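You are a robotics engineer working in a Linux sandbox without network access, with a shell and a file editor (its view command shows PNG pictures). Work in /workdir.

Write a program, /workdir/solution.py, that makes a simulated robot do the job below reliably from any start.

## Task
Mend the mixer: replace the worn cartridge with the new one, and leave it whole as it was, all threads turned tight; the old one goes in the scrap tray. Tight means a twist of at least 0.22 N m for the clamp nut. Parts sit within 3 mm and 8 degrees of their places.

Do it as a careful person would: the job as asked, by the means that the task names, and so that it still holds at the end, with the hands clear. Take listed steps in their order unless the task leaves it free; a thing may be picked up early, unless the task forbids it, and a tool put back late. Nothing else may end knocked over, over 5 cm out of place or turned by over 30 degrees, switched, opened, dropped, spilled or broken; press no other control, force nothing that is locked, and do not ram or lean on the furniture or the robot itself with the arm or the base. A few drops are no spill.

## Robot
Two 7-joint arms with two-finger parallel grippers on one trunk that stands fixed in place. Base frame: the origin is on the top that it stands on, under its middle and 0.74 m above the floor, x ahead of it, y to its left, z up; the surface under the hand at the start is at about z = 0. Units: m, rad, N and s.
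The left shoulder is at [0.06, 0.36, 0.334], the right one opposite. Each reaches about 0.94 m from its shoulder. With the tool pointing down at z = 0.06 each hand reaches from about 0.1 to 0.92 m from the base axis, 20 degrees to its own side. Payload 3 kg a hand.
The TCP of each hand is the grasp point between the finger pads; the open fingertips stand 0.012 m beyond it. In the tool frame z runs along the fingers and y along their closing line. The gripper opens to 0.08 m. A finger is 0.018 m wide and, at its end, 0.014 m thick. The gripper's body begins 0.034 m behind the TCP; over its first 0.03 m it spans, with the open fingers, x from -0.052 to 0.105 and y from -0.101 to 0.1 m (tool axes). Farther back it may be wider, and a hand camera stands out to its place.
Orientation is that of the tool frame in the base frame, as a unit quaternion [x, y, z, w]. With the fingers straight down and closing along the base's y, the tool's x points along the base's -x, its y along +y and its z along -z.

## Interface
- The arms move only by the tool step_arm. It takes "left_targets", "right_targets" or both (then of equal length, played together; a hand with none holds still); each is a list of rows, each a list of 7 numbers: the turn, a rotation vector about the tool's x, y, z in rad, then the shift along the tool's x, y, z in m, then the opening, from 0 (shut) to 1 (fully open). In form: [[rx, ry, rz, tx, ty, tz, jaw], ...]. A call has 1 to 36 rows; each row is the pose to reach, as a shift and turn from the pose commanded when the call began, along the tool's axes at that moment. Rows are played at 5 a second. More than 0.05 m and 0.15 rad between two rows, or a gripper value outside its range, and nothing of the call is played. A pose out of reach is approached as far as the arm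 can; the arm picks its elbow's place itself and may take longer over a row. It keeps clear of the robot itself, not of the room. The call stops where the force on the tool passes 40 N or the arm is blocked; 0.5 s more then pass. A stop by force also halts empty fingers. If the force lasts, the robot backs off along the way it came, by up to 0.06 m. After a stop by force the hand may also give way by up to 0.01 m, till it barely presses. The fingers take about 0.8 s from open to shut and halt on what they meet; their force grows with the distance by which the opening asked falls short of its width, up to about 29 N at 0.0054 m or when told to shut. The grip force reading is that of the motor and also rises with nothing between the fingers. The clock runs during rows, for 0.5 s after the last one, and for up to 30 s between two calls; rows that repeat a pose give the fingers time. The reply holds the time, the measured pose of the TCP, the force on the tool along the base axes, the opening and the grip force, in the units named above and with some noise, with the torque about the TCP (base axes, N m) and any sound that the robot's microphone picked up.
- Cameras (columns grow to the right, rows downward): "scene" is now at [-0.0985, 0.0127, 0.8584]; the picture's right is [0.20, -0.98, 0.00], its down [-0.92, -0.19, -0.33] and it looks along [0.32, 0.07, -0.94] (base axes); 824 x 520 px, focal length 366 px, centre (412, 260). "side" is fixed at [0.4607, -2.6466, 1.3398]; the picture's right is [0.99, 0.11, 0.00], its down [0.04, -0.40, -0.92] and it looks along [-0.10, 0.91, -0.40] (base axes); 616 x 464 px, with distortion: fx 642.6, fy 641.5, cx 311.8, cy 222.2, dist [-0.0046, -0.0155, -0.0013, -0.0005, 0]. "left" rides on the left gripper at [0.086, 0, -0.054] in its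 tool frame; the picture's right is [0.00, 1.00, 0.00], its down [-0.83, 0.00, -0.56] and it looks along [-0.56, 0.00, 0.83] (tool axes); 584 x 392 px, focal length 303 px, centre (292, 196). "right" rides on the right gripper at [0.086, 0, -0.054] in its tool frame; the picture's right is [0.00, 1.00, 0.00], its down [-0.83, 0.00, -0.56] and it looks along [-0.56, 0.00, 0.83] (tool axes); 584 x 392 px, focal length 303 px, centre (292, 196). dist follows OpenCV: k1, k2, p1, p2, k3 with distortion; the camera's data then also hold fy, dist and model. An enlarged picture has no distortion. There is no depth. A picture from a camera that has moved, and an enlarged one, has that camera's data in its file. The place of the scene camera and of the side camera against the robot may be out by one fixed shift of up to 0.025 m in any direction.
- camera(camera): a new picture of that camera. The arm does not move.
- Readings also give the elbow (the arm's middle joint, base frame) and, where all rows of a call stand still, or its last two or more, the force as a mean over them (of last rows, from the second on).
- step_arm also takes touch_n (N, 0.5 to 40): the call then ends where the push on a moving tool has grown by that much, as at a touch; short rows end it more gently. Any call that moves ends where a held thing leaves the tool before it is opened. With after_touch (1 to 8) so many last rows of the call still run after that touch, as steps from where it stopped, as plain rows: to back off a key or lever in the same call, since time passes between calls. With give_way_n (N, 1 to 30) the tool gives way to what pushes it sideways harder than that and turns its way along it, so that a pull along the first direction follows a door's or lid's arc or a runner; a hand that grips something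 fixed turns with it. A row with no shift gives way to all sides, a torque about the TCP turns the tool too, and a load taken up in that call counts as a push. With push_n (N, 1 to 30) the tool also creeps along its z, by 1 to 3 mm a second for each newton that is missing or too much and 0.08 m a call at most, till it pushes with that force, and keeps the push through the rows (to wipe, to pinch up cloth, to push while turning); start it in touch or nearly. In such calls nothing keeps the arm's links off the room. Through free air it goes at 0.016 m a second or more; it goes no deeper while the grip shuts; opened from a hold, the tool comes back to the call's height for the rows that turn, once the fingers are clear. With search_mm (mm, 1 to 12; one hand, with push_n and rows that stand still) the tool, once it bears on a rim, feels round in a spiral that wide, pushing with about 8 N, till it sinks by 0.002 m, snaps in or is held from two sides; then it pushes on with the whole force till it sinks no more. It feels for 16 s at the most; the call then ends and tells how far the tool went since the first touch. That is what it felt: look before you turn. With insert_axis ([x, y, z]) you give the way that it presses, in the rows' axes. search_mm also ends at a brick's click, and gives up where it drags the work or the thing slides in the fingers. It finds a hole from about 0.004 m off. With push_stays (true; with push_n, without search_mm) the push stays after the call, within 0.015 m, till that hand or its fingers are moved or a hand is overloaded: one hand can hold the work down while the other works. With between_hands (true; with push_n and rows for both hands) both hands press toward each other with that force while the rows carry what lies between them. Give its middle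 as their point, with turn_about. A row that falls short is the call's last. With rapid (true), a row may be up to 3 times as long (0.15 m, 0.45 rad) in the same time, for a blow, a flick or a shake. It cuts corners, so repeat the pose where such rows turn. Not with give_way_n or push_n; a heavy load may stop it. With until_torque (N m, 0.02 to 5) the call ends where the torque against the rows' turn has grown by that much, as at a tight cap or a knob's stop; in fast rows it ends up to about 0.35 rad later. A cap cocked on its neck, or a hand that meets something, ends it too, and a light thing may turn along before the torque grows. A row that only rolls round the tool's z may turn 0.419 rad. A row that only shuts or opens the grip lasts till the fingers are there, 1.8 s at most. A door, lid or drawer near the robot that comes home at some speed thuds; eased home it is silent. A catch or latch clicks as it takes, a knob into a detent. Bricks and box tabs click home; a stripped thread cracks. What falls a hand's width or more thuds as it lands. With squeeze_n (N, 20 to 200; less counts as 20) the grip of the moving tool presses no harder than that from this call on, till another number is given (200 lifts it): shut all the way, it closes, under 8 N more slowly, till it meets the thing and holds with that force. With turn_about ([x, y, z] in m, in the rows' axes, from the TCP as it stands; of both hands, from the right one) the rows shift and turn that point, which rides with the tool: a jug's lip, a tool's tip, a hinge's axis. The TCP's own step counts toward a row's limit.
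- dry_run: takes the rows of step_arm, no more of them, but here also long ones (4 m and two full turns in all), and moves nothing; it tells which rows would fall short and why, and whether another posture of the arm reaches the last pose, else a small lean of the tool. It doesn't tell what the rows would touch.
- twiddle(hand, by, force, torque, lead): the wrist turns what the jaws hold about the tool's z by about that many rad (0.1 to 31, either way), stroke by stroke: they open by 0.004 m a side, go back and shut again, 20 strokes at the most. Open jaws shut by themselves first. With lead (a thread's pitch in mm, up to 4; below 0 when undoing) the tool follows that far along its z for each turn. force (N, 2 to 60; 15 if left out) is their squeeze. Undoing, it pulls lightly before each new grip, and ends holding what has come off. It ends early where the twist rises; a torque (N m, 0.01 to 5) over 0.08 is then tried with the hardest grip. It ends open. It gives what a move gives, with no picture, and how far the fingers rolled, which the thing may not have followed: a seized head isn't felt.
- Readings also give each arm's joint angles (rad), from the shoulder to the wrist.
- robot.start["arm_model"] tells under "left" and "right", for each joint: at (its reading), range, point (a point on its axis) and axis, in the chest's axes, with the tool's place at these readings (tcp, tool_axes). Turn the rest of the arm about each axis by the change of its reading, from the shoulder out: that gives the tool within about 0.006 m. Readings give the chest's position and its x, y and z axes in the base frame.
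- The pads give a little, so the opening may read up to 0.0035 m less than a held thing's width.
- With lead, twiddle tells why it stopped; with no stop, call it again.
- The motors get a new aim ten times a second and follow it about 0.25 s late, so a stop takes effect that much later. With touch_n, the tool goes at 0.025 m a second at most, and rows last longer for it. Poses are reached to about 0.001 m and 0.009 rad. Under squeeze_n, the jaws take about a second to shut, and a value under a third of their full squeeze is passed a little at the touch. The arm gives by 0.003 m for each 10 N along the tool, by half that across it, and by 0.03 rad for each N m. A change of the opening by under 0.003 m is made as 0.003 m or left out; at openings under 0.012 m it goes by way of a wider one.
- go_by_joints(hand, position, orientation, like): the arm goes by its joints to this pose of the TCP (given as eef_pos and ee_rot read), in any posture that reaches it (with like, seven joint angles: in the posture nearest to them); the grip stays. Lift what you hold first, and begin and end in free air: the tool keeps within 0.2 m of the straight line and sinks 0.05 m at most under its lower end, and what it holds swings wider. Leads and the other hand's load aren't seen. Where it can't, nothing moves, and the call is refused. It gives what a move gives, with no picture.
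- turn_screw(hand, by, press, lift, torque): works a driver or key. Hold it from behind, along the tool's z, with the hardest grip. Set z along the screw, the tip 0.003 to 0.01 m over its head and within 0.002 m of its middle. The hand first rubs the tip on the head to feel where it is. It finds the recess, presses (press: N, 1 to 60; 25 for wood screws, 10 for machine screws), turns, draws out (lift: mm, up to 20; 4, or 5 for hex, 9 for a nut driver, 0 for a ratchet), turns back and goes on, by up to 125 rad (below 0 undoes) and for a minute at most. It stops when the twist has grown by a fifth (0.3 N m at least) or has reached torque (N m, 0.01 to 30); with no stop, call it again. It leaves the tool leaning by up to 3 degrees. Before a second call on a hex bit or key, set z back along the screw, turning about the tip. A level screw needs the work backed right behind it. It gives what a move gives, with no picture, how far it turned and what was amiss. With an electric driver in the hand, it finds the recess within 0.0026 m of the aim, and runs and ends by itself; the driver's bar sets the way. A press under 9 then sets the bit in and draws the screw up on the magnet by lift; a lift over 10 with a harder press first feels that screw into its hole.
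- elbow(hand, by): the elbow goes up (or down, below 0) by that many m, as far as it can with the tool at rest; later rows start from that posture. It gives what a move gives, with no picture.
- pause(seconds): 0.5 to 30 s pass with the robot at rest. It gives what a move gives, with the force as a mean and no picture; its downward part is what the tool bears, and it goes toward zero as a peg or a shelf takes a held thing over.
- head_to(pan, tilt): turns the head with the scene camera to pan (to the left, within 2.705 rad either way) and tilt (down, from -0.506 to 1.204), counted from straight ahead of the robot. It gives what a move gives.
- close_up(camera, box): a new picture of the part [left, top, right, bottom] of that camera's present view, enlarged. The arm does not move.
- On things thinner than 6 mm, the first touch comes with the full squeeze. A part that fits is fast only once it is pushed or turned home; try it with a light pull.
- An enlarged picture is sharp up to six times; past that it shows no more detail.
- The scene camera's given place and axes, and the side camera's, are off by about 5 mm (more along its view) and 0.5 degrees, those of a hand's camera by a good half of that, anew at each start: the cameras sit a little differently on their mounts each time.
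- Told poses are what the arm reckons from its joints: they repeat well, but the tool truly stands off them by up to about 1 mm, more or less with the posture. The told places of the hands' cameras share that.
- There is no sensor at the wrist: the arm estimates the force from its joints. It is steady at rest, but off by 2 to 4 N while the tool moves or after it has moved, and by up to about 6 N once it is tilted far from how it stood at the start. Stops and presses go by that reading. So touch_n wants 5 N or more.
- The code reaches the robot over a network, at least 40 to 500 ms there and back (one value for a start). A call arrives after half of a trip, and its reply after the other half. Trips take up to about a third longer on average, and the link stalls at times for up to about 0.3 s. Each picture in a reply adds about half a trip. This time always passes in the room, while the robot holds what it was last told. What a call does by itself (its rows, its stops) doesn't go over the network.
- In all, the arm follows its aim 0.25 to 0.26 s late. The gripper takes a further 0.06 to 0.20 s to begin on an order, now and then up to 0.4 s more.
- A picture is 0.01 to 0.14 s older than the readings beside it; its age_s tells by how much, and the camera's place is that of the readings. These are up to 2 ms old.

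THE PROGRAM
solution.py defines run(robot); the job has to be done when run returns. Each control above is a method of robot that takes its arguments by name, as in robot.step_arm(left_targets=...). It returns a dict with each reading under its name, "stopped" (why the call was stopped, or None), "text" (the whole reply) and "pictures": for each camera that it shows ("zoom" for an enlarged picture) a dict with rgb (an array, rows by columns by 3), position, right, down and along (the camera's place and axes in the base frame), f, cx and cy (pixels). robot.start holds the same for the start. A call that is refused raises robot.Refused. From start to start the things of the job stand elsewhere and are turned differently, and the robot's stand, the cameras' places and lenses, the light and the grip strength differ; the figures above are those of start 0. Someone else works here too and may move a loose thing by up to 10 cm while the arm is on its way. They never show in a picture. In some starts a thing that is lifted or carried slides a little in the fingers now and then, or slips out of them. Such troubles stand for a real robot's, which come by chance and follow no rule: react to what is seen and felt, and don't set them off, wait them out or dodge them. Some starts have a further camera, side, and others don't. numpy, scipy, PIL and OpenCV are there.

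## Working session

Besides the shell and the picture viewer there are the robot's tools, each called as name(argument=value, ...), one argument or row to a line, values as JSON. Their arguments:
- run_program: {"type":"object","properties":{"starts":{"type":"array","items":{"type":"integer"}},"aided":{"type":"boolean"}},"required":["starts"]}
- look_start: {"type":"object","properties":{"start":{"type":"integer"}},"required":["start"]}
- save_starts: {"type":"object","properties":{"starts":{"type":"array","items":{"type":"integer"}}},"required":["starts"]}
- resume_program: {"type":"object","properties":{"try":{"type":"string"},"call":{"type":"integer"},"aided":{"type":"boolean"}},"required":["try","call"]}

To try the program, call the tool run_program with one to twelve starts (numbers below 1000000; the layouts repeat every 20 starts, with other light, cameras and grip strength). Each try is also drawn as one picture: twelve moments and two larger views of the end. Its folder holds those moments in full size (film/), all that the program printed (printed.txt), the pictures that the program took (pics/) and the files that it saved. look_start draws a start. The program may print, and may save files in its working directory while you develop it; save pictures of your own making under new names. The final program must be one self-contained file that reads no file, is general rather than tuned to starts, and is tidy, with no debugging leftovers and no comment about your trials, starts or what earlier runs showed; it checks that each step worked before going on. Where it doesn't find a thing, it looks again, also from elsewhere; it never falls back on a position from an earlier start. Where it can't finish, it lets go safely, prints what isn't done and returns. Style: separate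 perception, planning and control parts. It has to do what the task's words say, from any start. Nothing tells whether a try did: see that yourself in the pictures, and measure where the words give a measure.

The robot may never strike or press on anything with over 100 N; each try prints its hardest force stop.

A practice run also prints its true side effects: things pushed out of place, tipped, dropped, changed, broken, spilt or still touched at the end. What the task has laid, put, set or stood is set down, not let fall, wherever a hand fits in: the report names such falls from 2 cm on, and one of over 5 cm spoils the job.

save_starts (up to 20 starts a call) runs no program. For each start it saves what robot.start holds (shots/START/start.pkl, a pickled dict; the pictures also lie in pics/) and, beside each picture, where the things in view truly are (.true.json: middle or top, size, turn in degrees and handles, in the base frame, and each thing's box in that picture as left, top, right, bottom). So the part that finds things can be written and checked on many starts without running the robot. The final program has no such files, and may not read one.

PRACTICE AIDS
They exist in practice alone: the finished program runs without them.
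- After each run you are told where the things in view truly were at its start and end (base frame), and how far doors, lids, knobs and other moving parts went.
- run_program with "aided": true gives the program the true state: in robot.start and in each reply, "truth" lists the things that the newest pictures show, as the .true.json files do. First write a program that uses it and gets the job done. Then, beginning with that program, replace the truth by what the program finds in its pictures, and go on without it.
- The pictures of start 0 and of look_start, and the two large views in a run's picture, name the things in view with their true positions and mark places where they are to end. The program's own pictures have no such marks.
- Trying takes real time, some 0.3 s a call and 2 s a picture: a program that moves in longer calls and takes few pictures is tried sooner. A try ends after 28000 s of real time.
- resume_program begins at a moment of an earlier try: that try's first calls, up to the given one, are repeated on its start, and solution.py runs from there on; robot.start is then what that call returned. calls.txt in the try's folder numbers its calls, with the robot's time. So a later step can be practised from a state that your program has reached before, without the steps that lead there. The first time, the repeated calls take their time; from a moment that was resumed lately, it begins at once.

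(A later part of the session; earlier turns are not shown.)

```bash
cd /workdir; cat src/30_view.py src/35_search.py src/38_find.py
```

```text
# =============================================================================
# Perception: pictures, and fitting a shape's edges to them
# =============================================================================

def sample(image, pixels):
    """The image's values at these pixels; zero outside it."""
    flat = np.asarray(pixels, np.float32).reshape(-1, 2)
    padded = np.pad(flat, ((0, -len(flat) % 512 or 512), (0, 0))).reshape(-1, 512, 2)
    values = cv2.remap(image, padded, None, cv2.INTER_LINEAR, borderMode=cv2.BORDER_CONSTANT)
    return values.reshape(-1, *image.shape[2:])[:len(flat)].reshape(*pixels.shape[:-1],
                                                                    *image.shape[2:])


def ramp(values, none, full):
    return np.clip((values - none) / (full - none), 0, 1)


class View:
    """A picture and its pinhole camera. mount: how the camera truly sits against its told pose."""

    def __init__(self, picture, mount=None):
        self.rgb = np.ascontiguousarray(picture["rgb"], np.uint8)
        axes = Rotation.from_matrix(np.transpose([picture[k] for k in ("right", "down", "along")]))
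        self.told = Pose(np.array(picture["position"], float), axes.as_matrix())
        self.camera = self.told if mount is None else self.told @ mount
        self.focal = picture["f"]
        self.centre = np.array([picture["cx"], picture["cy"]]) - 0.5
        self.size = np.array(self.rgb.shape[1::-1])
        self.smeared = {}

    def project(self, points):
        local = self.camera.inner(points)
        return self.centre + self.focal * local[..., :2] / np.maximum(local[..., 2:], 1e-3)

    def on_level(self, pixels, height):
        """The points at this height that the pixels show."""
        slopes = (np.asarray(pixels, float) - self.centre) / self.focal
        rays = np.concatenate([slopes, np.ones_like(slopes[..., :1])], -1) @ self.camera.axes.T
        drop = np.minimum(rays[..., 2:], -1e-3)
        return self.camera.origin + rays * (height - self.camera.origin[2]) / drop

    def frames(self, pixels, margin=2):
        return ((pixels >= margin) & (pixels < self.size - 1 - margin)).all(-1)

    def scale(self, point):
        """Pixels to the metre at this point."""
        return self.focal / max(self.camera.inner(point)[2], 0.01)

    @cached_property
    def edges(self):
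        """For each pixel the strength of its edge, as a vector at twice the normal's angle."""
        lab = cv2.cvtColor(self.rgb.astype(np.float32) / 255, cv2.COLOR_RGB2Lab)
        lab = cv2.GaussianBlur(lab, (0, 0), 0.9)
        across, down = (cv2.Scharr(lab, cv2.CV_32F, *d) / 32 for d in ((1, 0), (0, 1)))
        tensor = np.dstack([(across ** 2 - down ** 2).sum(2), 2 * (across * down).sum(2)])
        return tensor / (np.linalg.norm(tensor, axis=2, keepdims=True) ** 0.5 + 1e-6)

    @cached_property
    def faint(self):
        """The edge strength that counts half, going by the picture's grain."""
        return 0.5 + 2.5 * float(np.percentile(np.linalg.norm(self.edges, axis=2), 30))

    def soft_edges(self, blur):
        """The edges' directions, smeared over so many pixels, with lengths up to one."""
        blur = round(max(blur, 0.5), 1)
        if blur not in self.smeared:
            strength = np.linalg.norm(self.edges, axis=2, keepdims=True)
            soft = cv2.GaussianBlur(self.edges * strength / (strength ** 2 + 4 * self.faint ** 2),
                                    (0, 0), blur) * max(1.0, 0.7 * blur)
            self.smeared[blur] = soft / np.maximum(np.linalg.norm(soft, axis=2, keepdims=True), 1)
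        return self.smeared[blur]

    @cached_property
    def colours(self):
        """For each colour, how much each pixel has it. The blue bench top is the standard."""
        logs = np.log(cv2.GaussianBlur(self.rgb.astype(np.float32), (0, 0), 0.8) + 12)
        tones = logs @ np.float32([[1, -0.5, 1 / 3], [0, 1, 1 / 3], [-1, -0.5, 1 / 3]])
        bluish = (tones[..., 0] < -0.06) & (tones[..., 0] > -0.55) & (tones[..., 2] > 3.7)
        bench = np.median(tones[bluish], 0) if bluish.mean() > 0.02 else np.float32([-0.3, 0, 4.6])
        warmth, green, light = np.moveaxis(tones - bench, 2, 0)
        grey = ramp(warmth, 0.1, 0.22) * ramp(warmth, 1.15, 0.85)
        return {"bench": ramp(warmth, -0.45, -0.3) * ramp(warmth, 0.22, 0.1) * ramp(light, -1.4, -1),
                "blue": ramp(warmth, -0.25, -0.45),
                "brass": ramp(warmth, 0.6, 0.95) * ramp(green, -0.2, -0.05),
                "red": ramp(warmth, 0.6, 0.95) * ramp(green, -0.1, -0.25),
                "black": ramp(light, -0.5, -0.9) * ramp(warmth, -0.15, 0.05) * ramp(warmth, 1, 0.75),
                "pale": grey * ramp(light, -0.3, 0.1), "grey": grey, "chrome": grey}

    def skin(self, shape, pose, others=()):
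        """The shape's surface points that show in the picture, by colour. Chrome counts only
        where it mirrors what is overhead."""
        points, normals, colours = shape.skin
        placed, normals = pose.outer(points), normals @ pose.axes.T
        rays = placed - self.camera.origin
        rays /= np.linalg.norm(rays, axis=1, keepdims=True)
        facing = -(rays * normals).sum(1)
        mirrored = rays[:, 2] + 2 * facing * normals[:, 2]
        shown = np.flatnonzero((facing > 0.25) & ((colours != "chrome") | (mirrored > 0.2))
                               & self.frames(self.project(placed)))
        shown = shown[~self.hidden(placed[shown], [(shape, pose), *others])]
        return {colour: placed[shown[colours[shown] == colour]] for colour in set(colours[shown])}

    def outline(self, shape, pose, others=()):
        """The shape's edge points that show in the picture, in its own frame, with their pixels
        and normals there. others: (shape, pose) pairs that may be in the way."""
        points, tangents = shape.outline(pose.inner(self.camera.origin))
        placed = pose.outer(points)
        pixels = self.project(placed)
        runs = self.project(pose.outer(points + 1e-4 * tangents)) - pixels
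        lengths = np.linalg.norm(runs, axis=1)
        shown = self.frames(pixels) & (lengths > 2e-5 * self.scale(pose.origin))
        shown &= ~self.hidden(placed, others)
        normals = runs[shown] @ [[0, 1], [-1, 0]] / lengths[shown, None]
        return points[shown], pixels[shown], normals

    def hidden(self, points, others):
        hidden = np.zeros(len(points), bool)
        for shape, pose in others:
            hidden |= shape.hides(pose.inner(points), pose.inner(self.camera.origin))
        return hidden

    def match(self, pixels, normals, span):
        """How far along each normal the likeliest edge lies, and how sure that is (0 to 1)."""
        offsets = np.arange(-np.ceil(span) - 1, np.ceil(span) + 1.1, 0.5)
        probes = pixels[:, None] + offsets[:, None] * normals[:, None]
        along = 0.7 * (normals @ [[0, -1], [1, 0]])[:, None]
        edges = sum(sample(self.edges, probes + k * along) for k in (-2, 0, 2)) / 3
        strength = np.einsum("nsk,nk->ns", edges, doubled(normals))
        square = np.maximum(strength, 0) / (np.linalg.norm(edges, axis=2) + 1e-6)
        before, peak, after = strength[:, :-2], strength[:, 1:-1], strength[:, 2:]
        sure = np.maximum(peak, 0) ** 2
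        sure = sure / (sure + self.faint ** 2) * square[:, 1:-1] ** 4
        sure *= (peak >= before) & (peak > after)
        best = (sure * np.exp(-(offsets[1:-1] / span) ** 2)).argmax(1)
        rows = np.arange(len(pixels))
        before, peak, after = before[rows, best], peak[rows, best], after[rows, best]
        between = 0.25 * (after - before) / np.maximum(2 * peak - before - after, 1e-6)
        return offsets[1:-1][best] + np.clip(between, -0.5, 0.5), sure[rows, best]


def doubled(normals):
    return np.stack([normals[:, 0] ** 2 - normals[:, 1] ** 2,
                     2 * normals[:, 0] * normals[:, 1]], 1)


def fit_edges(sightings, doubt, spans=(5, 3, 2, 1.5), others=(), start=None):
    """The numbers that lay shapes on their edges in the pictures.

    sightings: (view, shape, pose_of) triples, pose_of giving the shape's pose for the numbers.
    doubt: how far each number is expected to be from zero. spans: pixels searched in each round.
    """
    doubt = np.asarray(doubt, float)
    numbers = np.zeros(len(doubt)) if start is None else np.array(start, float)
    for span in spans:
        slopes, misses, weights = [], [], []
        for view, shape, pose_of in sightings:
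            points, pixels, normals = view.outline(shape, pose_of(numbers), others)
            if len(points):
                miss, sure = view.match(pixels, normals, span)
                moved = [view.project(pose_of(numbers + 1e-3 * step).outer(points)) - pixels
                         for step in np.diag(doubt)]
                slopes.append(1e3 * np.einsum("knd,nd->nk", moved, normals))
                misses.append(miss)
                weights.append(sure)
        if not slopes:
            break
        slopes, misses, weights = np.vstack(slopes), np.hstack(misses), np.hstack(weights)
        step = np.zeros(len(doubt))
        for _ in range(5):
            trust = 0.2 * weights / (1 + ((misses - slopes @ step) / (0.4 * span)) ** 2) ** 2
            step = np.linalg.solve((slopes.T * trust) @ slopes + np.eye(len(doubt)),
                                   slopes.T @ (trust * misses) - numbers / doubt)
        numbers = numbers + step * doubt
    return numbers


def edge_support(view, shape, pose, others=()):
    """The share of the shape's edges in view that the picture bears out, and their count."""
    _, pixels, normals = view.outline(shape, pose, others)
    if not len(pixels):
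        return 0.0, 0
    slack = max(1.0, 0.0003 * view.scale(pose.origin))
    miss, sure = view.match(pixels, normals, 1.5 * slack)
    return float(np.mean(sure * np.exp(-0.5 * (miss / slack) ** 2))), len(pixels)
def colour_support(view, shape, pose, others=(), offsets=np.zeros((1, 3))):
    """For each offset of the shape, how well the picture has its colours (0 to 1)."""
    patches = view.skin(shape, pose, others)
    shares = [sample(view.colours[colour], view.project(thinned(points, 40) + offsets[:, None]))
              .mean(1) for colour, points in patches.items()]
    weights = [np.sqrt(len(points)) for points in patches.values()]
    return np.average(shares, 0, weights) if shares else np.full(len(offsets), 0.5)


def thinned(rows, most):
    return rows[::max(1, len(rows) // most)]


@dataclass
class Sighting:
    pose: Pose
    edges: float    # how well the picture bears out its edges, 0 to 1
    colour: float   # and its colours
    shown: float    # the share of its outline that is in the picture and not hidden

    @property
    def merit(self):
        return self.edges * min(1.0, 0.15 + 1.1 * self.colour) * min(1.0, 0.2 + 1.3 * self.shown)


def rate(view, shape, pose, others=()):
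    edges, count = edge_support(view, shape, pose, others)
    whole = len(shape.outline(pose.inner(view.camera.origin))[0])
    return Sighting(pose, edges, float(colour_support(view, shape, pose, others)[0]),
                    count / max(whole, 1))


def sweep(view, shape, pose, plane, reach, step, others=()):
    """Slide the shape over a plane (two axes, as columns). Gives the best score and pose."""
    points, _, normals = view.outline(shape, pose, others)
    if len(points) < 12:
        return -1.0, pose
    steps = np.arange(-round(reach / step), round(reach / step) + 1) * step
    offsets = lattice(steps, steps) @ plane.T
    pixels = view.project(pose.outer(thinned(points, 130)) + offsets[:, None])
    edges = sample(view.soft_edges(0.6 * step * view.scale(pose.origin)), pixels)
    scores = (edges * doubled(thinned(normals, 130))).sum(2).mean(1)
    scores += 0.5 * colour_support(view, shape, pose, others, offsets)
    return scores.max(), pose.shifted(offsets[scores.argmax()])


def settle(views, shape, pose, doubt, frame=np.eye(3), others=(), slack=0.001):
    """Move the shape onto its edges. doubt: of its shift along the frame's axes and its turn
    about them."""
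    middle = pose.outer(shape.middle)

    def moved(numbers):
        return pose.turned(frame @ numbers[3:], middle).shifted(frame @ numbers[:3])

    first = max(2.5, slack * views[0].scale(middle))
    return moved(fit_edges([(view, shape, moved) for view in views], doubt,
                           np.geomspace(first, 1.5, 4), others))


def search(view, shape, guesses, reach, doubt, frame=np.eye(3), others=(), step=0.003, swing=0.0):
    """The best sightings of a shape near the guessed poses, best first. It is slid along the
    frame's first two axes by up to reach, and swung a little about the third."""
    plane = frame[:, :2]
    rough = sorted((sweep(view, shape, guess, plane, reach, step, others) for guess in guesses),
                   key=lambda found: -found[0])
    sightings = []
    for _, pose in rough[:6]:
        swung = [pose.turned(angle * frame[:, 2], pose.outer(shape.middle))
                 for angle in np.unique(swing * np.linspace(-1, 1, 5))]
        _, pose = max((sweep(view, shape, start, plane, 1.4 * step, step / 3, others)
                       for start in swung), key=lambda found: found[0])
        pose = settle([view], shape, pose, doubt, frame, others, step / 3)
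        sightings.append(rate(view, shape, pose, others))
    return sorted(sightings, key=lambda sighting: -sighting.merit)


MAP_CELL = 0.004
MAP_X, MAP_Y = np.arange(-0.2, 0.9, MAP_CELL), np.arange(-0.8, 0.8, MAP_CELL)


def top_map(view, image, height=0.0):
    """An image of the view as it lies on a level plane, by x and y."""
    pixels = view.project(lattice(MAP_X, MAP_Y, [height]))
    return sample(np.float32(image), pixels).reshape(len(MAP_X), len(MAP_Y))


def cover(view, things, margin=2):
    """The pixels that these (shape, pose) pairs take up."""
    mask = np.zeros(view.rgb.shape[:2], np.uint8)
    for shape, pose in things:
        clouds = [np.vstack([points for points, _ in block.edges(0.02)]) for block in shape.blocks]
        clouds += [np.vstack([radius * unit(spread(0.0, 2 * np.pi, 0.4)) + height * UP
                              for radius, height in side]) for side in shape.sides]
        for cloud in clouds:
            placed = pose.outer(cloud)
            pixels = view.project(placed[view.camera.inner(placed)[:, 2] > 0.02])
            if len(pixels) > 2:
                cv2.fillConvexPoly(mask, cv2.convexHull(np.rint(pixels).astype(np.int32)), 1)
    return cv2.dilate(mask, np.ones((2 * margin + 1,) * 2, np.uint8)).astype(bool)


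def blobs(view, image, height, radius, count, region=1.0):
    """Places at this height where the image has a patch of about this radius, best first."""
    patches = top_map(view, image, height) * np.float32(region)
    size = radius / MAP_CELL
    score = (cv2.GaussianBlur(patches, (0, 0), 0.6 * size)
             - 0.9 * cv2.GaussianBlur(patches, (0, 0), 1.8 * size))
    rows, columns = np.nonzero((score == ndimage.maximum_filter(score, int(2 * size)))
                               & (score > 0.04))
    order = np.argsort(-score[rows, columns])[:count]
    return [np.array([MAP_X[rows[i]], MAP_Y[columns[i]], 0.0]) for i in order]
# How far a thing's shift and turn may be from a guess: standing level, and lying anyhow
LEVEL = np.array([0.004, 0.004, 0.0004, 0.005, 0.005, 0.15])
ANYHOW = np.array([0.004, 0.004, 0.004, 0.2, 0.2, 0.2])
CLUES = {"lever": "grey", "sleeve": "grey", "nut": "brass", "ring": "black", "old": "brass",
         "new": "blue"}


def headings(count, span=2 * np.pi):
    return np.arange(count) * span / count


def best_of(sightings, least):
    """The pose of the first sighting, if it has this merit."""
    return sightings[0].pose if sightings and sightings[0].merit >= least else None


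def find_mixer(view):
    """The whole mixer anywhere on the bench. Its height is left free, for a camera that is off."""
    guesses = [Pose.level([x, y, 0], heading) for x in (0.15, 0.3, 0.45)
               for y in (-0.3, -0.15, 0.0, 0.15, 0.3) for heading in headings(24)]
    return best_of(search(view, WHOLE_MIXER, guesses, 0.08, LEVEL * [2, 2, 25, 1, 1, 1],
                          step=0.008, swing=0.13), 0.38)


def find_tray(view, others):
    guesses = [Pose.level(spot, heading) for heading in headings(12, np.pi)
               for spot in blobs(view, view.colours["red"], 0.015, 0.05, 2)]
    return best_of(search(view, TRAY, guesses, 0.04, LEVEL, others=others, step=0.005,
                          swing=0.13), 0.25)


def find_leaflet(view, others):
    """The leaflet that leans at the back of the bench and faces the robot."""
    guesses = [Pose.level([x, y, 0], heading) for x in (0.35, 0.55) for y in (-0.2, 0.0, 0.2)
               for heading in np.linspace(-0.6, 0.6, 11)]
    return best_of(search(view, LEAFLET, guesses, 0.11, LEVEL * [2, 2, 10, 4, 4, 1], others=others,
                          step=0.014, swing=0.06), 0.4)


def attitudes(name):
    """The ways in which a part can come to rest, as (axes, count of headings that differ)."""
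    upright, lying, inverted = (turn([0, angle, 0]) for angle in (0, np.pi / 2, np.pi))
    if name == "lever":
        return [(upright, 24), (turn([np.pi, 0, 0]) @ turn([0, 0.06, 0]), 24),
                (turn([0, 0.17, 0]) @ turn([np.pi / 2, 0, 0]), 24),
                (turn([0, 0.17, 0]) @ turn([-np.pi / 2, 0, 0]), 24)]
    if name in ("old", "new"):
        return [(upright, 3), (lying, 24)]
    if name == "ring":
        return [(upright, 1), (lying, 11)]
    return [(upright, 1), (inverted, 1), (lying, 24)]


def resting_poses(name, spot, floor):
    """The poses of a part that rests on this floor with its middle over the spot."""
    part = PARTS[name]
    for axes, count in attitudes(name):
        for heading in headings(count):
            pose = Pose(np.zeros(3), turn(heading * UP) @ axes)
            middle = pose.outer(part.shape.middle)
            yield pose.shifted([spot[0] - middle[0], spot[1] - middle[1], floor - part.lowest(pose)])


def find_at(view, world, name, spot, others, reach=0.02):
    """Sightings of a part that rests near a spot in whatever way."""
    floors = {world.floor(spot + 0.02 * unit(angle)) for angle in headings(6)}
    guesses = [pose for floor in floors for pose in resting_poses(name, spot, floor)]
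    return search(view, PARTS[name].shape, guesses, reach, LEVEL * [1, 1, 2, 6, 6, 1],
                  others=others, swing=0.13)


def find_on_mixer(view, world, name, others):
    """Sightings of a part that is on its seat, or caught or perched above it."""
    part, guesses = PARTS[name], []
    angles = headings({"lever": 24, "old": 3, "new": 3}.get(name, 1))
    for height in np.arange(part.seat, max(part.entry, world.summit) + 0.003, 0.004):
        guesses += [world.mixer.shifted(height * UP).turned(angle * UP) for angle in angles]
    if name != "lever":
        guesses += [guess.turned(tilt * unit(angle), guess.outer(part.shape.middle))
                    for guess in guesses[len(angles)::len(angles)] for tilt in (0.25, 0.55)
                    for angle in headings(8)]
    return search(view, part.shape, guesses, 0.004, ANYHOW * 0.5, others=others, step=0.002,
                  swing=0.13)


def find_leaning(view, world, name, spot, others):
    """Sightings of a part near a spot that is propped up on something."""
    part, guesses = PARTS[name], []
    for resting in list(resting_poses(name, spot, 0.0))[::2 if name == "lever" else 1]:
        for tilt in (0.3, 0.6) if name == "ring" else (0.35,):
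            for angle in headings(8 if resting.tilt < 0.1 or resting.tilt > 3.1 else 4):
                pose = resting.turned(tilt * unit(resting.heading + angle),
                                      resting.outer(part.shape.middle))
                guesses.append(pose.shifted((world.floor(spot) / 2 - part.lowest(pose)) * UP))
    return search(view, part.shape, guesses, 0.016, ANYHOW, others=others, step=0.004, swing=0.13)


def find_anywhere(view, world, name, others):
    """The best sighting of a part on the mixer, and at each place on the bench that has its colour
    and is not accounted for."""
    clue = view.colours[CLUES[name]] * ~cover(view, others + TRUNK)
    spots = blobs(view, clue, 0.015, PARTS[name].radius, 6, world.bench)
    found = [find_at(view, world, name, spot, others, 0.04 if name == "lever" else 0.025)
             for spot in spots] + [find_on_mixer(view, world, name, others)]
    return sorted((sightings[0] for sightings in found), key=lambda sighting: -sighting.merit)


def turn_to_tab(views, name, pose, others):
    """A cartridge's pose with x toward its tab, and by how many edge points that quarter leads.
    The square stem tells the heading but for quarter turns."""
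    shape = PARTS[name].shape

    def evidence(detail, angle):
        turned = pose.turned(angle * pose.axes[:, 2])
        found = [edge_support(view, detail, turned, [*others, (shape, turned)]) for view in views]
        return sum((support - 0.25) * count for support, count in found)

    quarter = max(headings(30, np.pi / 2), key=partial(evidence, STEM_ALONE))
    angles = quarter + headings(4)
    scores = np.array([max(evidence(TAB_ALONE, angle + slack) for slack in (-0.05, 0.0, 0.05))
                       for angle in angles])
    return pose.turned(angles[scores.argmax()] * pose.axes[:, 2]), np.diff(np.sort(scores))[-1]
```

```bash
cd /workdir; cat src/39_eyes.py src/40_reach.py src/45_plan.py
```

```text
# =============================================================================
# Perception: the cameras, and what they tell about the bench
# =============================================================================

SURE, MAYBE = 0.4, 0.24   # merits of a sighting
NOWHERE = Pose.level([0, 0, 0])


class Camera:
    """One camera. carrier: gives the present pose of what it is mounted on."""

    def __init__(self, robot, name, carrier=lambda: NOWHERE):
        self.robot, self.name, self.carrier = robot, name, carrier
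        self.lens = View(robot.start["pictures"][name])
        self.place = carrier().inverse() @ self.lens.told
        self.mount = None

    def view(self, point=None, size=0.0):
        """A new picture, enlarged to show about this much round a point."""
        whole = self.lens.size
        half, middle = whole / 2, whole / 2
        if point is not None:
            across, down, depth = (self.carrier() @ self.place).inner(point)
            scale = self.lens.focal / max(depth, 0.02)
            half = half * np.clip(scale * size / whole[1], 1 / 6, 1)
            middle = np.clip(self.lens.centre + scale * np.array([across, down]), half, whole - half)
        box = [int(round(edge)) for edge in (*(middle - half), *(middle + half))]
        return View(self.robot.close_up(camera=self.name, box=box)["pictures"]["zoom"], self.mount)


def fit_mount(views, world, mixer_doubt):
    """How a hand camera sits on its mount, and where the mixer stands, from views of the mixer
    that go by the camera's told pose."""
    def mount_of(numbers):
        return Pose(numbers[:3], turn(numbers[3:6]))

    def mixer_of(numbers):
        return world.mixer.turned(numbers[8] * UP).shifted([*numbers[6:8], 0.0])

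    def seeming(view, height, numbers):
        return (view.told @ mount_of(numbers).inverse() @ view.told.inverse()
                @ mixer_of(numbers).shifted(height * UP))

    doubt = [0.003] * 3 + [0.006] * 3 + list(mixer_doubt)
    screens = world.sights("plate", "leaflet")
    plate = [(view, PLATE, partial(seeming, view, 0.0)) for view in views]
    numbers = fit_edges(plate, doubt, (14, 10, 6, 4, 3), screens)
    top = PARTS[world.fitted[-1]] if world.fitted else None
    shape, height = (top.shape, top.seat) if top else (BODY, 0.0)
    summit = [(view, shape, partial(seeming, view, height)) for view in views]
    numbers = fit_edges(plate + summit, doubt, (5, 3, 2, 1.5),
                        [thing for thing in screens if thing[0] is not shape], numbers)
    return mount_of(numbers), mixer_of(numbers)


def bench_maps(view, world):
    """Where the bench top is, and how far each place on it is from anything but bare bench."""
    blue = ndimage.binary_opening(top_map(view, view.colours["bench"]) > 0.5, iterations=2)
    patches, _ = ndimage.label(blue)
    sizes = np.bincount(patches.ravel())
    large = np.isin(patches, 1 + np.flatnonzero(sizes[1:] > 0.1 * sizes[1:].max()))
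    hull = cv2.convexHull(cv2.findNonZero(large.astype(np.uint8)))
    bench = cv2.fillConvexPoly(np.zeros(blue.shape, np.uint8), hull, 1).astype(bool)
    behind_known = top_map(view, cover(view, world.sights("leaflet"), 4)) > 0.1
    return bench, MAP_CELL * ndimage.distance_transform_edt(bench & (blue | behind_known))


def is_bare(view, place, radius, screens):
    """Whether the bench is bare round a place, as far as it shows past these things."""
    points = place + lattice(*[np.arange(-radius, radius, 0.003)] * 2, [0.0])
    pixels = view.project(points[np.linalg.norm(points - place, axis=1) < radius])
    pixels = pixels[view.frames(pixels) & (sample(np.float32(cover(view, screens, 8)), pixels) < 0.1)]
    return len(pixels) < 20 or np.mean(sample(view.colours["bench"], pixels) < 0.3) < 0.1


def examine(views, world, name, spot, screens):
    """The best sighting of a part near a spot, however it lies, or None. The last view is
    searched, and all are used to measure it."""
    shape, view = PARTS[name].shape, views[-1]
    if np.linalg.norm((spot - world.mixer.origin)[:2]) < 0.03:
        searches = [partial(find_on_mixer, view, world, name, screens)]
    else:
        searches = [partial(find_at, view, world, name, spot, screens),
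                    partial(find_leaning, view, world, name, spot, screens)]
    best = None
    for find in searches:
        for rough in find()[:3]:
            for doubt, bonus in ((LEVEL, 1.1), (ANYHOW, 1.0)) if len(views) > 1 else ((LEVEL, 1.1),):
                pose = settle(views, shape, rough.pose, doubt, others=screens, slack=0.002)
                rated = [rate(each, shape, pose, screens) for each in views]
                merit = bonus * np.mean([sighting.merit for sighting in rated])
                if best is None or merit > best[0]:
                    best = merit, pose
        if best[0] > 1.25 * SURE:
            break
    return best


def find_again(view, name, pose, screens, reach=0.012):
    """A part's pose if it still lies about as it did, else None."""
    return best_of(search(view, PARTS[name].shape, [pose], reach, LEVEL * [1, 1, 2, 2, 2, 1],
                          others=screens, swing=0.13), SURE)


def find_in_hand(view, name, tool, held, screens):
    """A held part's pose in the tool frame, or None. It may have slid or swung between the pads."""
    shape, frame = PARTS[name].shape, tool.axes[:, [2, 0, 1]]
    doubt = [0.004, 0.002, 0.0004, 0.08, 0.006, 0.04]
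    for swings in ((0.0,), np.linspace(-0.6, 0.6, 13)):
        guesses = [(tool @ held).turned(swing * tool.axes[:, 1], tool.origin) for swing in swings]
        pose = best_of(search(view, shape, guesses, 0.014, doubt, frame, screens, 0.002), SURE)
        if pose is not None:
            return tool.inverse() @ pose
    return None


def measure_on_mixer(view, name, expected, screens):
    """A sighting of a part on the mixer's axis, at whatever height it has got to."""
    guesses = [expected.shifted(rise * UP) for rise in np.arange(-0.004, 0.03, 0.002)]
    return search(view, PARTS[name].shape, guesses, 0.0, [0.0005, 0.0005, 0.003, 0.02, 0.02, 0.1],
                  others=screens, step=0.0008)[0]
# =============================================================================
# Planning: reach, clearance and routes
# =============================================================================

REACH = (0.305, 0.76)          # of the wrist from its shoulder, seen from above
TWIST_RANGE = (-2.0, 1.85)     # of the last joint, as far as the elbow stays up
HANDEDNESS = {"left": 1, "right": -1}
FULL_OPENING = 0.08
HOVER = 0.08                   # how far back from its work a hand arrives and looks
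TRAVEL_HEIGHT = 0.078          # whatever travels stays above all that stands loose on the bench
TOUCHING, ROOMY = 0.0015, 0.02


@dataclass(frozen=True)
class Move:
    """A pose for a hand to work in, and how wide its fingers are as it comes and goes."""
    side: str
    tool: Pose
    opening: float

    def is_like(self, other):
        return self.side == other.side and close_to(self.tool, other.tool, 0.03, 0.3)


def close_to(pose, other, distance, angle):
    return (np.linalg.norm(pose.origin - other.origin) < distance
            and np.linalg.norm(turn_between(pose.axes, other.axes)) < angle)


def tool_axes(yaw, pitch=0.0, roll=0.0):
    """At zero the tool points down and its camera looks along x. Pitch raises the camera."""
    return Rotation.from_euler("ZXY", [yaw, roll, np.pi + pitch]).as_matrix()


def yaw_of(tool):
    return bearing(tool.axes[:, 1]) - np.pi / 2


def backed(tool, distance):
    return tool.shifted(-distance * tool.axes[:, 2])


def stance_of(side, tool):
    """A tool pose as seen from the shoulder: distance, bearing, height, twist, pitch and roll."""
    way, (x_up, y_up, z_up) = tool.origin - SHOULDERS[side], tool.axes[2]
    twist = HANDEDNESS[side] * wrap(yaw_of(tool) - bearing(way))
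    return np.array([np.hypot(*way[:2]), bearing(way), way[2], twist, np.arctan2(x_up, -z_up),
                     np.arcsin(np.clip(y_up, -1, 1))])


def tool_at(side, stance):
    distance, azimuth, height, twist, pitch, roll = stance
    return Pose(SHOULDERS[side] + distance * unit(azimuth) + height * UP,
                tool_axes(azimuth + HANDEDNESS[side] * twist, pitch, roll))


def rest_move(side):
    return Move(side, tool_at(side, [0.38, 0.32 * HANDEDNESS[side], 0.38, 0, 0, 0]), FULL_OPENING)


def strain(side, tool):
    """How awkward a pose is for this arm; infinite where it is out of reach."""
    distance, _, _, twist, _, _ = stance_of(side, backed(tool, 0.21))
    if not (REACH[0] <= distance <= REACH[1] and TWIST_RANGE[0] <= twist <= TWIST_RANGE[1]):
        return np.inf
    return (0.02 * twist ** 2 + 0.1 * ramp(abs(twist), 1.55, 2.0)
            + 0.2 * ramp(distance, REACH[0] + 0.04, REACH[0]) + 0.2 * ramp(distance, 0.66, REACH[1]))


def cloud(shape):
    return np.vstack([shape.points, shape.skin[0]])


@lru_cache(maxsize=64)
def hand_cloud(opening):
    """Points all over the hand, in the tool frame."""
    return np.vstack([cloud(fingers(opening)), cloud(HAND), cloud(WRIST)])


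@lru_cache(maxsize=1)
def hand_corners():
    """The points of the hand that can be its lowest."""
    points = hand_cloud(FULL_OPENING)
    return points[ConvexHull(points).vertices]


@lru_cache(maxsize=64)
def corridor(opening):
    """Points that the hand passes on its way in from its hover pose."""
    return np.vstack([hand_cloud(opening), hand_cloud(opening)[::3] - HOVER * UP]
                     + [fingers(opening).points - back * UP for back in (0.012, 0.025, 0.04)])


def gaps(obstacles, points, enough=ROOMY):
    """The least distance of the points from each obstacle, counted up to enough."""
    least = np.full(len(obstacles), enough)
    for index, (shape, pose) in enumerate(obstacles):
        local = pose.inner(points)
        near = ((local > shape.low - enough) & (local < shape.high + enough)).all(1)
        if near.any():
            least[index] = min(enough, shape.distance(local[near]).min())
    return least


def crowding(obstacles, points):
    """A cost for coming near things; infinite where the points touch one, or the bench."""
    if points[:, 2].min() < TOUCHING:
        return np.inf
    room = gaps(obstacles, points)
    return np.inf if (room < TOUCHING).any() else 0.4 * np.sum((1 - room / ROOMY) ** 3)


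def cheapest_first(offers, surcharge):
    """The options of (cost, option) pairs, in the order of cost plus surcharge. The surcharge is
    only worked out as far as needed; an infinite one rules an option out."""
    waiting = []
    for index, (cost, option) in enumerate(sorted(offers, key=lambda offer: offer[0])):
        while waiting and waiting[0][0] <= cost + 0.03:
            yield heapq.heappop(waiting)[2]
        total = cost + surcharge(option) if cost < np.inf else cost
        if total < np.inf:
            heapq.heappush(waiting, (total, index, option))
    yield from (option for _, _, option in sorted(waiting))


def stances_along(corners, stride=0.03, swing=0.12):
    """Stances in short steps through these corners, without the first."""
    steps = []
    for start, end in zip(corners, corners[1:]):
        out, round_, up, twist, pitch, roll = np.abs(end - start)
        count = max(np.linalg.norm([out, round_ * max(start[0], end[0]), up]) / stride,
                    np.linalg.norm([round_ + twist, pitch, roll]) / swing)
        steps += list(np.linspace(start, end, int(np.ceil(count)) + 1)[1:])
    return steps


def plan_routes(obstacles, side, start, goal, points):
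    """Ways from a stance to a tool pose: up, across as low as the things on the way allow, and
    down. points: the hand and its load, in the tool frame. The robot minds its own trunk."""
    obstacles = [thing for thing in obstacles if thing[0] not in (MAST, ARM_COLUMN)]
    end = stance_of(side, goal)

    def clouds(stances):
        return np.vstack([tool_at(side, stance).outer(points) for stance in stances])

    wanted = np.minimum(*(gaps(obstacles, clouds([stance])) for stance in (start, end))) - 0.002
    turn_first, turn_last = np.r_[start[:3], end[3:]], np.r_[end[:3], start[3:]]
    farther_out = (start + end) / 2 + [0.07, 0, 0, 0, 0, 0]
    for between in ([], [turn_first], [turn_last], [farther_out]):
        track = np.array([start, *between, end])
        track[:, 2] = 0.0
        swept = clouds([track[0], *stances_along(track, 0.015, 0.15)])
        lowest = max(start[2], end[2], TRAVEL_HEIGHT - swept[:, 2].min())
        for height in np.arange(lowest, max(lowest, 0.42) + 0.01, 0.012):
            if (gaps(obstacles, swept + height * UP) >= wanted).all():
                track[:, 2] = height
                upright = stances_along([start, track[0]]) + stances_along([track[-1], end])
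                if (gaps(obstacles, clouds([end, *upright])) >= np.minimum(wanted, 0.004)).all():
                    yield [tool_at(side, stance) for stance in stances_along([start, *track, end])]
                break
# =============================================================================
# Planning: where to look from, how to take a part, and where to set it down
# =============================================================================

PITCHES = np.radians(np.arange(-36, 73, 4))
SPOT_GRID = lattice(np.arange(0.08, 0.6, 0.02), np.arange(-0.5, 0.5, 0.02), [0.0])


def working_side(world):
    """The hand that has the mixer best within its reach."""
    return min(SHOULDERS, key=lambda side: (
        not 0.36 < np.linalg.norm(world.mixer.origin - SHOULDERS[side]) < 0.66, side == "left"))


def finger_room(name):
    """The openings with which to come to a part, the wider one first."""
    return [min(FULL_OPENING, PARTS[name].width + spare) for spare in (0.028, 0.012)]


def plan_looks(world, sides, target, now, unlike=(), rise=HOVER + 0.01):
    """Poses from which a hand's camera has a clear view of a point. now: the hands' poses.
    unlike: poses whose direction of view is not to be repeated."""
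    obstacles, offers = world.obstacles(), []
    for side in sides:
        for yaw in headings(16):
            alike = sum(ramp(abs(wrap(yaw - yaw_of(tool))), 1.4, 0.0) for tool in unlike)
            turning = 0.02 * abs(wrap(yaw - yaw_of(now[side])))
            for back, up in ((0.0, 0.0), (0.02, 0.04), (0.04, 0.09), (0.1, 0.06), (0.2, 0.12)):
                tool = Pose(target - back * unit(yaw) + (rise + up) * UP, tool_axes(yaw))
                cost = 0.3 * sides.index(side) + 2 * alike + turning + 3 * np.hypot(back, up)
                offers.append((cost + strain(side, tool), Move(side, tool, FULL_OPENING)))
    patch = target + 0.02 * unit(headings(8))
    screens = [thing for thing in obstacles if thing[0] is not STRANGER
               and gaps([thing], target[None])[0] > 0.004]

    def surcharge(move):
        eye = move.tool.outer(HAND_CAMERA)
        hidden = np.any([shape.hides(pose.inner(patch), pose.inner(eye))
                         for shape, pose in screens], 0)
        return 3 * crowding(obstacles, move.tool.outer(hand_cloud(FULL_OPENING))) + hidden.mean()

    return cheapest_first(offers, surcharge)


def lean_of(held):
    """How far a held part's axis is turned about the closing line from a straight hold."""
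    return float(np.arctan2(-held.axes[0, 2], -held.axes[2, 2]))


def layings(name, held):
    """The pitches at which a held part can be set on a floor so that it comes to rest, as
    (cost, pitch, quarter turns from upright). Gravity does what the hand cannot."""
    part, lean = PARTS[name], lean_of(held)
    pitches = np.append(PITCHES, np.clip(-lean, PITCHES[0], PITCHES[-1]))
    ups = np.stack([np.sin(pitches), 0 * pitches, -np.cos(pitches)])
    room = (hand_corners() @ ups).min(0) - (held.outer(part.shape.points) @ ups).min(0)
    tilts = np.abs(wrap(pitches + lean))
    quarters = np.rint(tilts / (np.pi / 2))
    askew = np.abs(tilts - quarters * np.pi / 2)
    steady = (room > TOUCHING) & (askew < np.where(quarters == 0, part.topple, 0.24))
    costs = quarters * (1 + askew) + askew + 0.15 * np.abs(pitches)
    return sorted(zip(costs[steady], pitches[steady], quarters[steady]))


def straight_holds(name, pose):
    """Tool poses that hold a part along its axis."""
    return [pose @ Pose(PARTS[name].grip * UP, tool_axes(angle)) for angle in headings(36)]


def slanted_holds(name, pose):
    """Tool poses with the closing line square to a part's axis and about level, as (cost, pose)."""
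    level = np.cross(UP, pose.axes[:, 2]) + 1e-3 * pose.axes[:, 1]
    for angle in bearing(level @ pose.axes) + headings(24):
        closing = pose.axes @ unit(angle)
        roll = np.arcsin(np.clip(closing[2], -1, 1))
        for pitch in PITCHES if abs(roll) < 0.3 else ():
            axes = tool_axes(bearing(closing) - np.pi / 2, pitch, roll)
            for rank, height in enumerate(PARTS[name].waists):
                for back in (0.0, 0.004, 0.008):
                    cost = 0.1 + 0.05 * rank + 10 * back + 0.1 * abs(pitch) + 0.5 * abs(roll)
                    yield cost, backed(Pose(pose.outer(height * UP), axes), back)


def plan_fittings(world, side, name, held):
    """Poses of the hand in which the part that it holds is on its seat."""
    if held.axes[2, 2] > -0.97:
        return []
    angles = [0.0] if PARTS[name].keyed else headings(36)
    tools = [world.seat(name).turned(angle * UP) @ held.inverse() for angle in angles]
    return [Move(side, tool, finger_room(name)[0]) for tool in tools if strain(side, tool) < np.inf]


def rank_at_mixer(world, name, moves, now):
    """These moves of a hand at the mixer, the roomiest first."""
    obstacles = world.obstacles(name, "body", *world.fitted)
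    offers = [(strain(move.side, move.tool) + 0.02 * abs(wrap(yaw_of(move.tool) - yaw_of(now))), move)
              for move in moves]
    return cheapest_first(offers, lambda move: crowding(
        obstacles, move.tool.outer(corridor(move.opening))))


def can_close(name, pose, tool, opening):
    """Whether the fingers get to the part's round side without meeting the rest of it."""
    part = [(PARTS[name].shape, pose)]
    return (gaps(part, tool.outer(corridor(opening)))[0] >= TOUCHING
            and gaps(part, tool.outer(cloud(fingers(PARTS[name].width + 0.005))))[0] >= TOUCHING)


def plan_removals(world, side, name, now):
    """Holds on a part that sits on its seat."""
    seat, opening = world.seat(name), finger_room(name)[0]
    tools = [tool for tool in straight_holds(name, seat)
             if name != "lever" or abs(tool.axes[:, 0] @ seat.axes[:, 0]) > 0.98]
    return rank_at_mixer(world, name, [Move(side, tool, opening) for tool in tools], now)


def plan_grasps(world, name, takers, to_fit=False):
    """Holds on a loose part. Best are those with which one of the takers can fit it or stand it
    upright at once, then those that bring it nearer to that."""
    pose, offers = world.loose[name], []
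    holds = [(0.0, tool) for tool in straight_holds(name, pose)] if pose.tilt < 0.6 else []
    for cost, tool in holds + list(slanted_holds(name, pose)):
        if tool.outer(hand_corners())[:, 2].min() < TOUCHING:
            continue
        held, straight = tool.inverse() @ pose, cost == 0.0
        strains = {side: strain(side, tool) for side in SHOULDERS}
        ways = layings(name, held) if min(strains.values()) < np.inf else []
        for side in SHOULDERS if ways else ():
            total = cost + strains[side] + ways[0][0] + (0.6 * (side != takers[0]) if side in takers
                                                         else 1.0)
            if to_fit and straight and side in takers:
                fittings = plan_fittings(world, side, name, held) if PARTS[name].keyed else None
                total += -2.0 if fittings is None else min(
                    [0.0] + [strain(side, fitting.tool) - 2.0 for fitting in fittings])
            if straight and PARTS[name].keyed:
                total += 0.1 * abs(held.heading)
            offers += [(total + 0.15 * rank, Move(side, tool, opening))
                       for rank, opening in enumerate(finger_room(name))]
    obstacles = world.obstacles(name)

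    def surcharge(move):
        if not can_close(name, pose, move.tool, move.opening):
            return np.inf
        return crowding(obstacles, move.tool.outer(corridor(move.opening)))

    return cheapest_first(offers, surcharge)


def bench_spots(world, name, sides):
    """Roomy places on the bare bench, near the mixer and well within these hands' reach, as
    (cost, place)."""
    things = world.obstacles(name) + [(WHOLE_MIXER, world.mixer)]
    room = np.min([shape.distance(pose.inner(SPOT_GRID + height * UP)) for shape, pose in things
                   for height in (0.005, 0.04)], 0) - PARTS[name].radius
    cells = np.rint((SPOT_GRID[:, :2] - [MAP_X[0], MAP_Y[0]]) / MAP_CELL).astype(int)
    bare = world.bare[cells[:, 0], cells[:, 1]] - PARTS[name].radius
    from_mixer = np.linalg.norm(SPOT_GRID - world.mixer.origin, axis=1)
    from_trunk = np.min([shape.distance(pose.inner(SPOT_GRID)) for shape, pose in TRUNK], 0)
    costs = (2 * from_mixer + 0.8 * ramp(room, 0.06, 0.01) ** 2 + 0.3 * ramp(bare, 0.03, 0.0)
             + 0.2 * ramp(from_trunk, 0.15, 0.05))
    costs[(room < 0.012) | (bare < 0.0) | (from_mixer < 0.11)] = np.inf
    for side in sides:
        distance = np.linalg.norm(SPOT_GRID - SHOULDERS[side], axis=1)
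        costs += 0.4 * ramp(distance, 0.37, REACH[0]) + 0.4 * ramp(distance, 0.62, REACH[1])
        costs[(distance < REACH[0] + 0.015) | (distance > REACH[1] - 0.04)] = np.inf
    return [(costs[i], SPOT_GRID[i]) for i in np.argsort(costs)[:60] if costs[i] < np.inf]


def tray_spots(world):
    """Places on the tray's floor, the middle first, as (cost, place)."""
    shifts = lattice([-0.022, 0.0, 0.022], [-0.018, 0.0, 0.018], [TRAY_FLOOR])
    return [(8 * np.hypot(*shift[:2]), world.tray.outer(shift)) for shift in shifts]


def plan_puts(world, side, name, held, spots, now):
    """Poses of the hand in which the part that it holds touches down on one of these spots."""
    part, offers = PARTS[name], []
    ways = layings(name, held)
    for way_cost, pitch, quarters in ways[:2] + ways[3:8:2]:
        for yaw in headings(24):
            tool = Pose(np.zeros(3), tool_axes(yaw, pitch))
            pose = tool @ held
            foot = np.r_[pose.outer(part.shape.middle[2] * UP)[:2], part.lowest(pose)]
            cost = way_cost + 0.02 * abs(wrap(yaw - yaw_of(now)))
            if part.keyed and quarters == 0:
                cost += 0.05 * abs(wrap(pose.heading - world.mixer.heading))
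            for spot_cost, spot in spots:
                move = Move(side, tool.shifted(spot - foot), finger_room(name)[1])
                # A part left lying is best taken again from either side, with the wrist half turned
                crosswise = 0.3 * abs(np.cos(stance_of(side, move.tool)[3])) * (quarters > 0)
                offers.append((cost + spot_cost + crosswise + strain(side, move.tool), move))
    obstacles = world.obstacles(name)
    load = held.outer(part.shape.points)

    def surcharge(move):
        placed = move.tool.outer(load)
        placed[:, 2] = np.maximum(placed[:, 2], placed[:, 2].min() + 0.008)
        return (crowding(obstacles, move.tool.outer(corridor(finger_room(name)[0])))
                + crowding(obstacles, placed))

    return cheapest_first(offers, surcharge)


def tray_takers(world):
    """The hands that can stand a cartridge in the tray, the working hand first."""
    held = Pose(PARTS["old"].grip * UP, tool_axes(0.0))
    sides = sorted(SHOULDERS, key=lambda side: side != working_side(world))
    return [side for side in sides if next(plan_puts(
        world, side, "old", held, tray_spots(world), rest_move(side).tool), None) is not None]
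```

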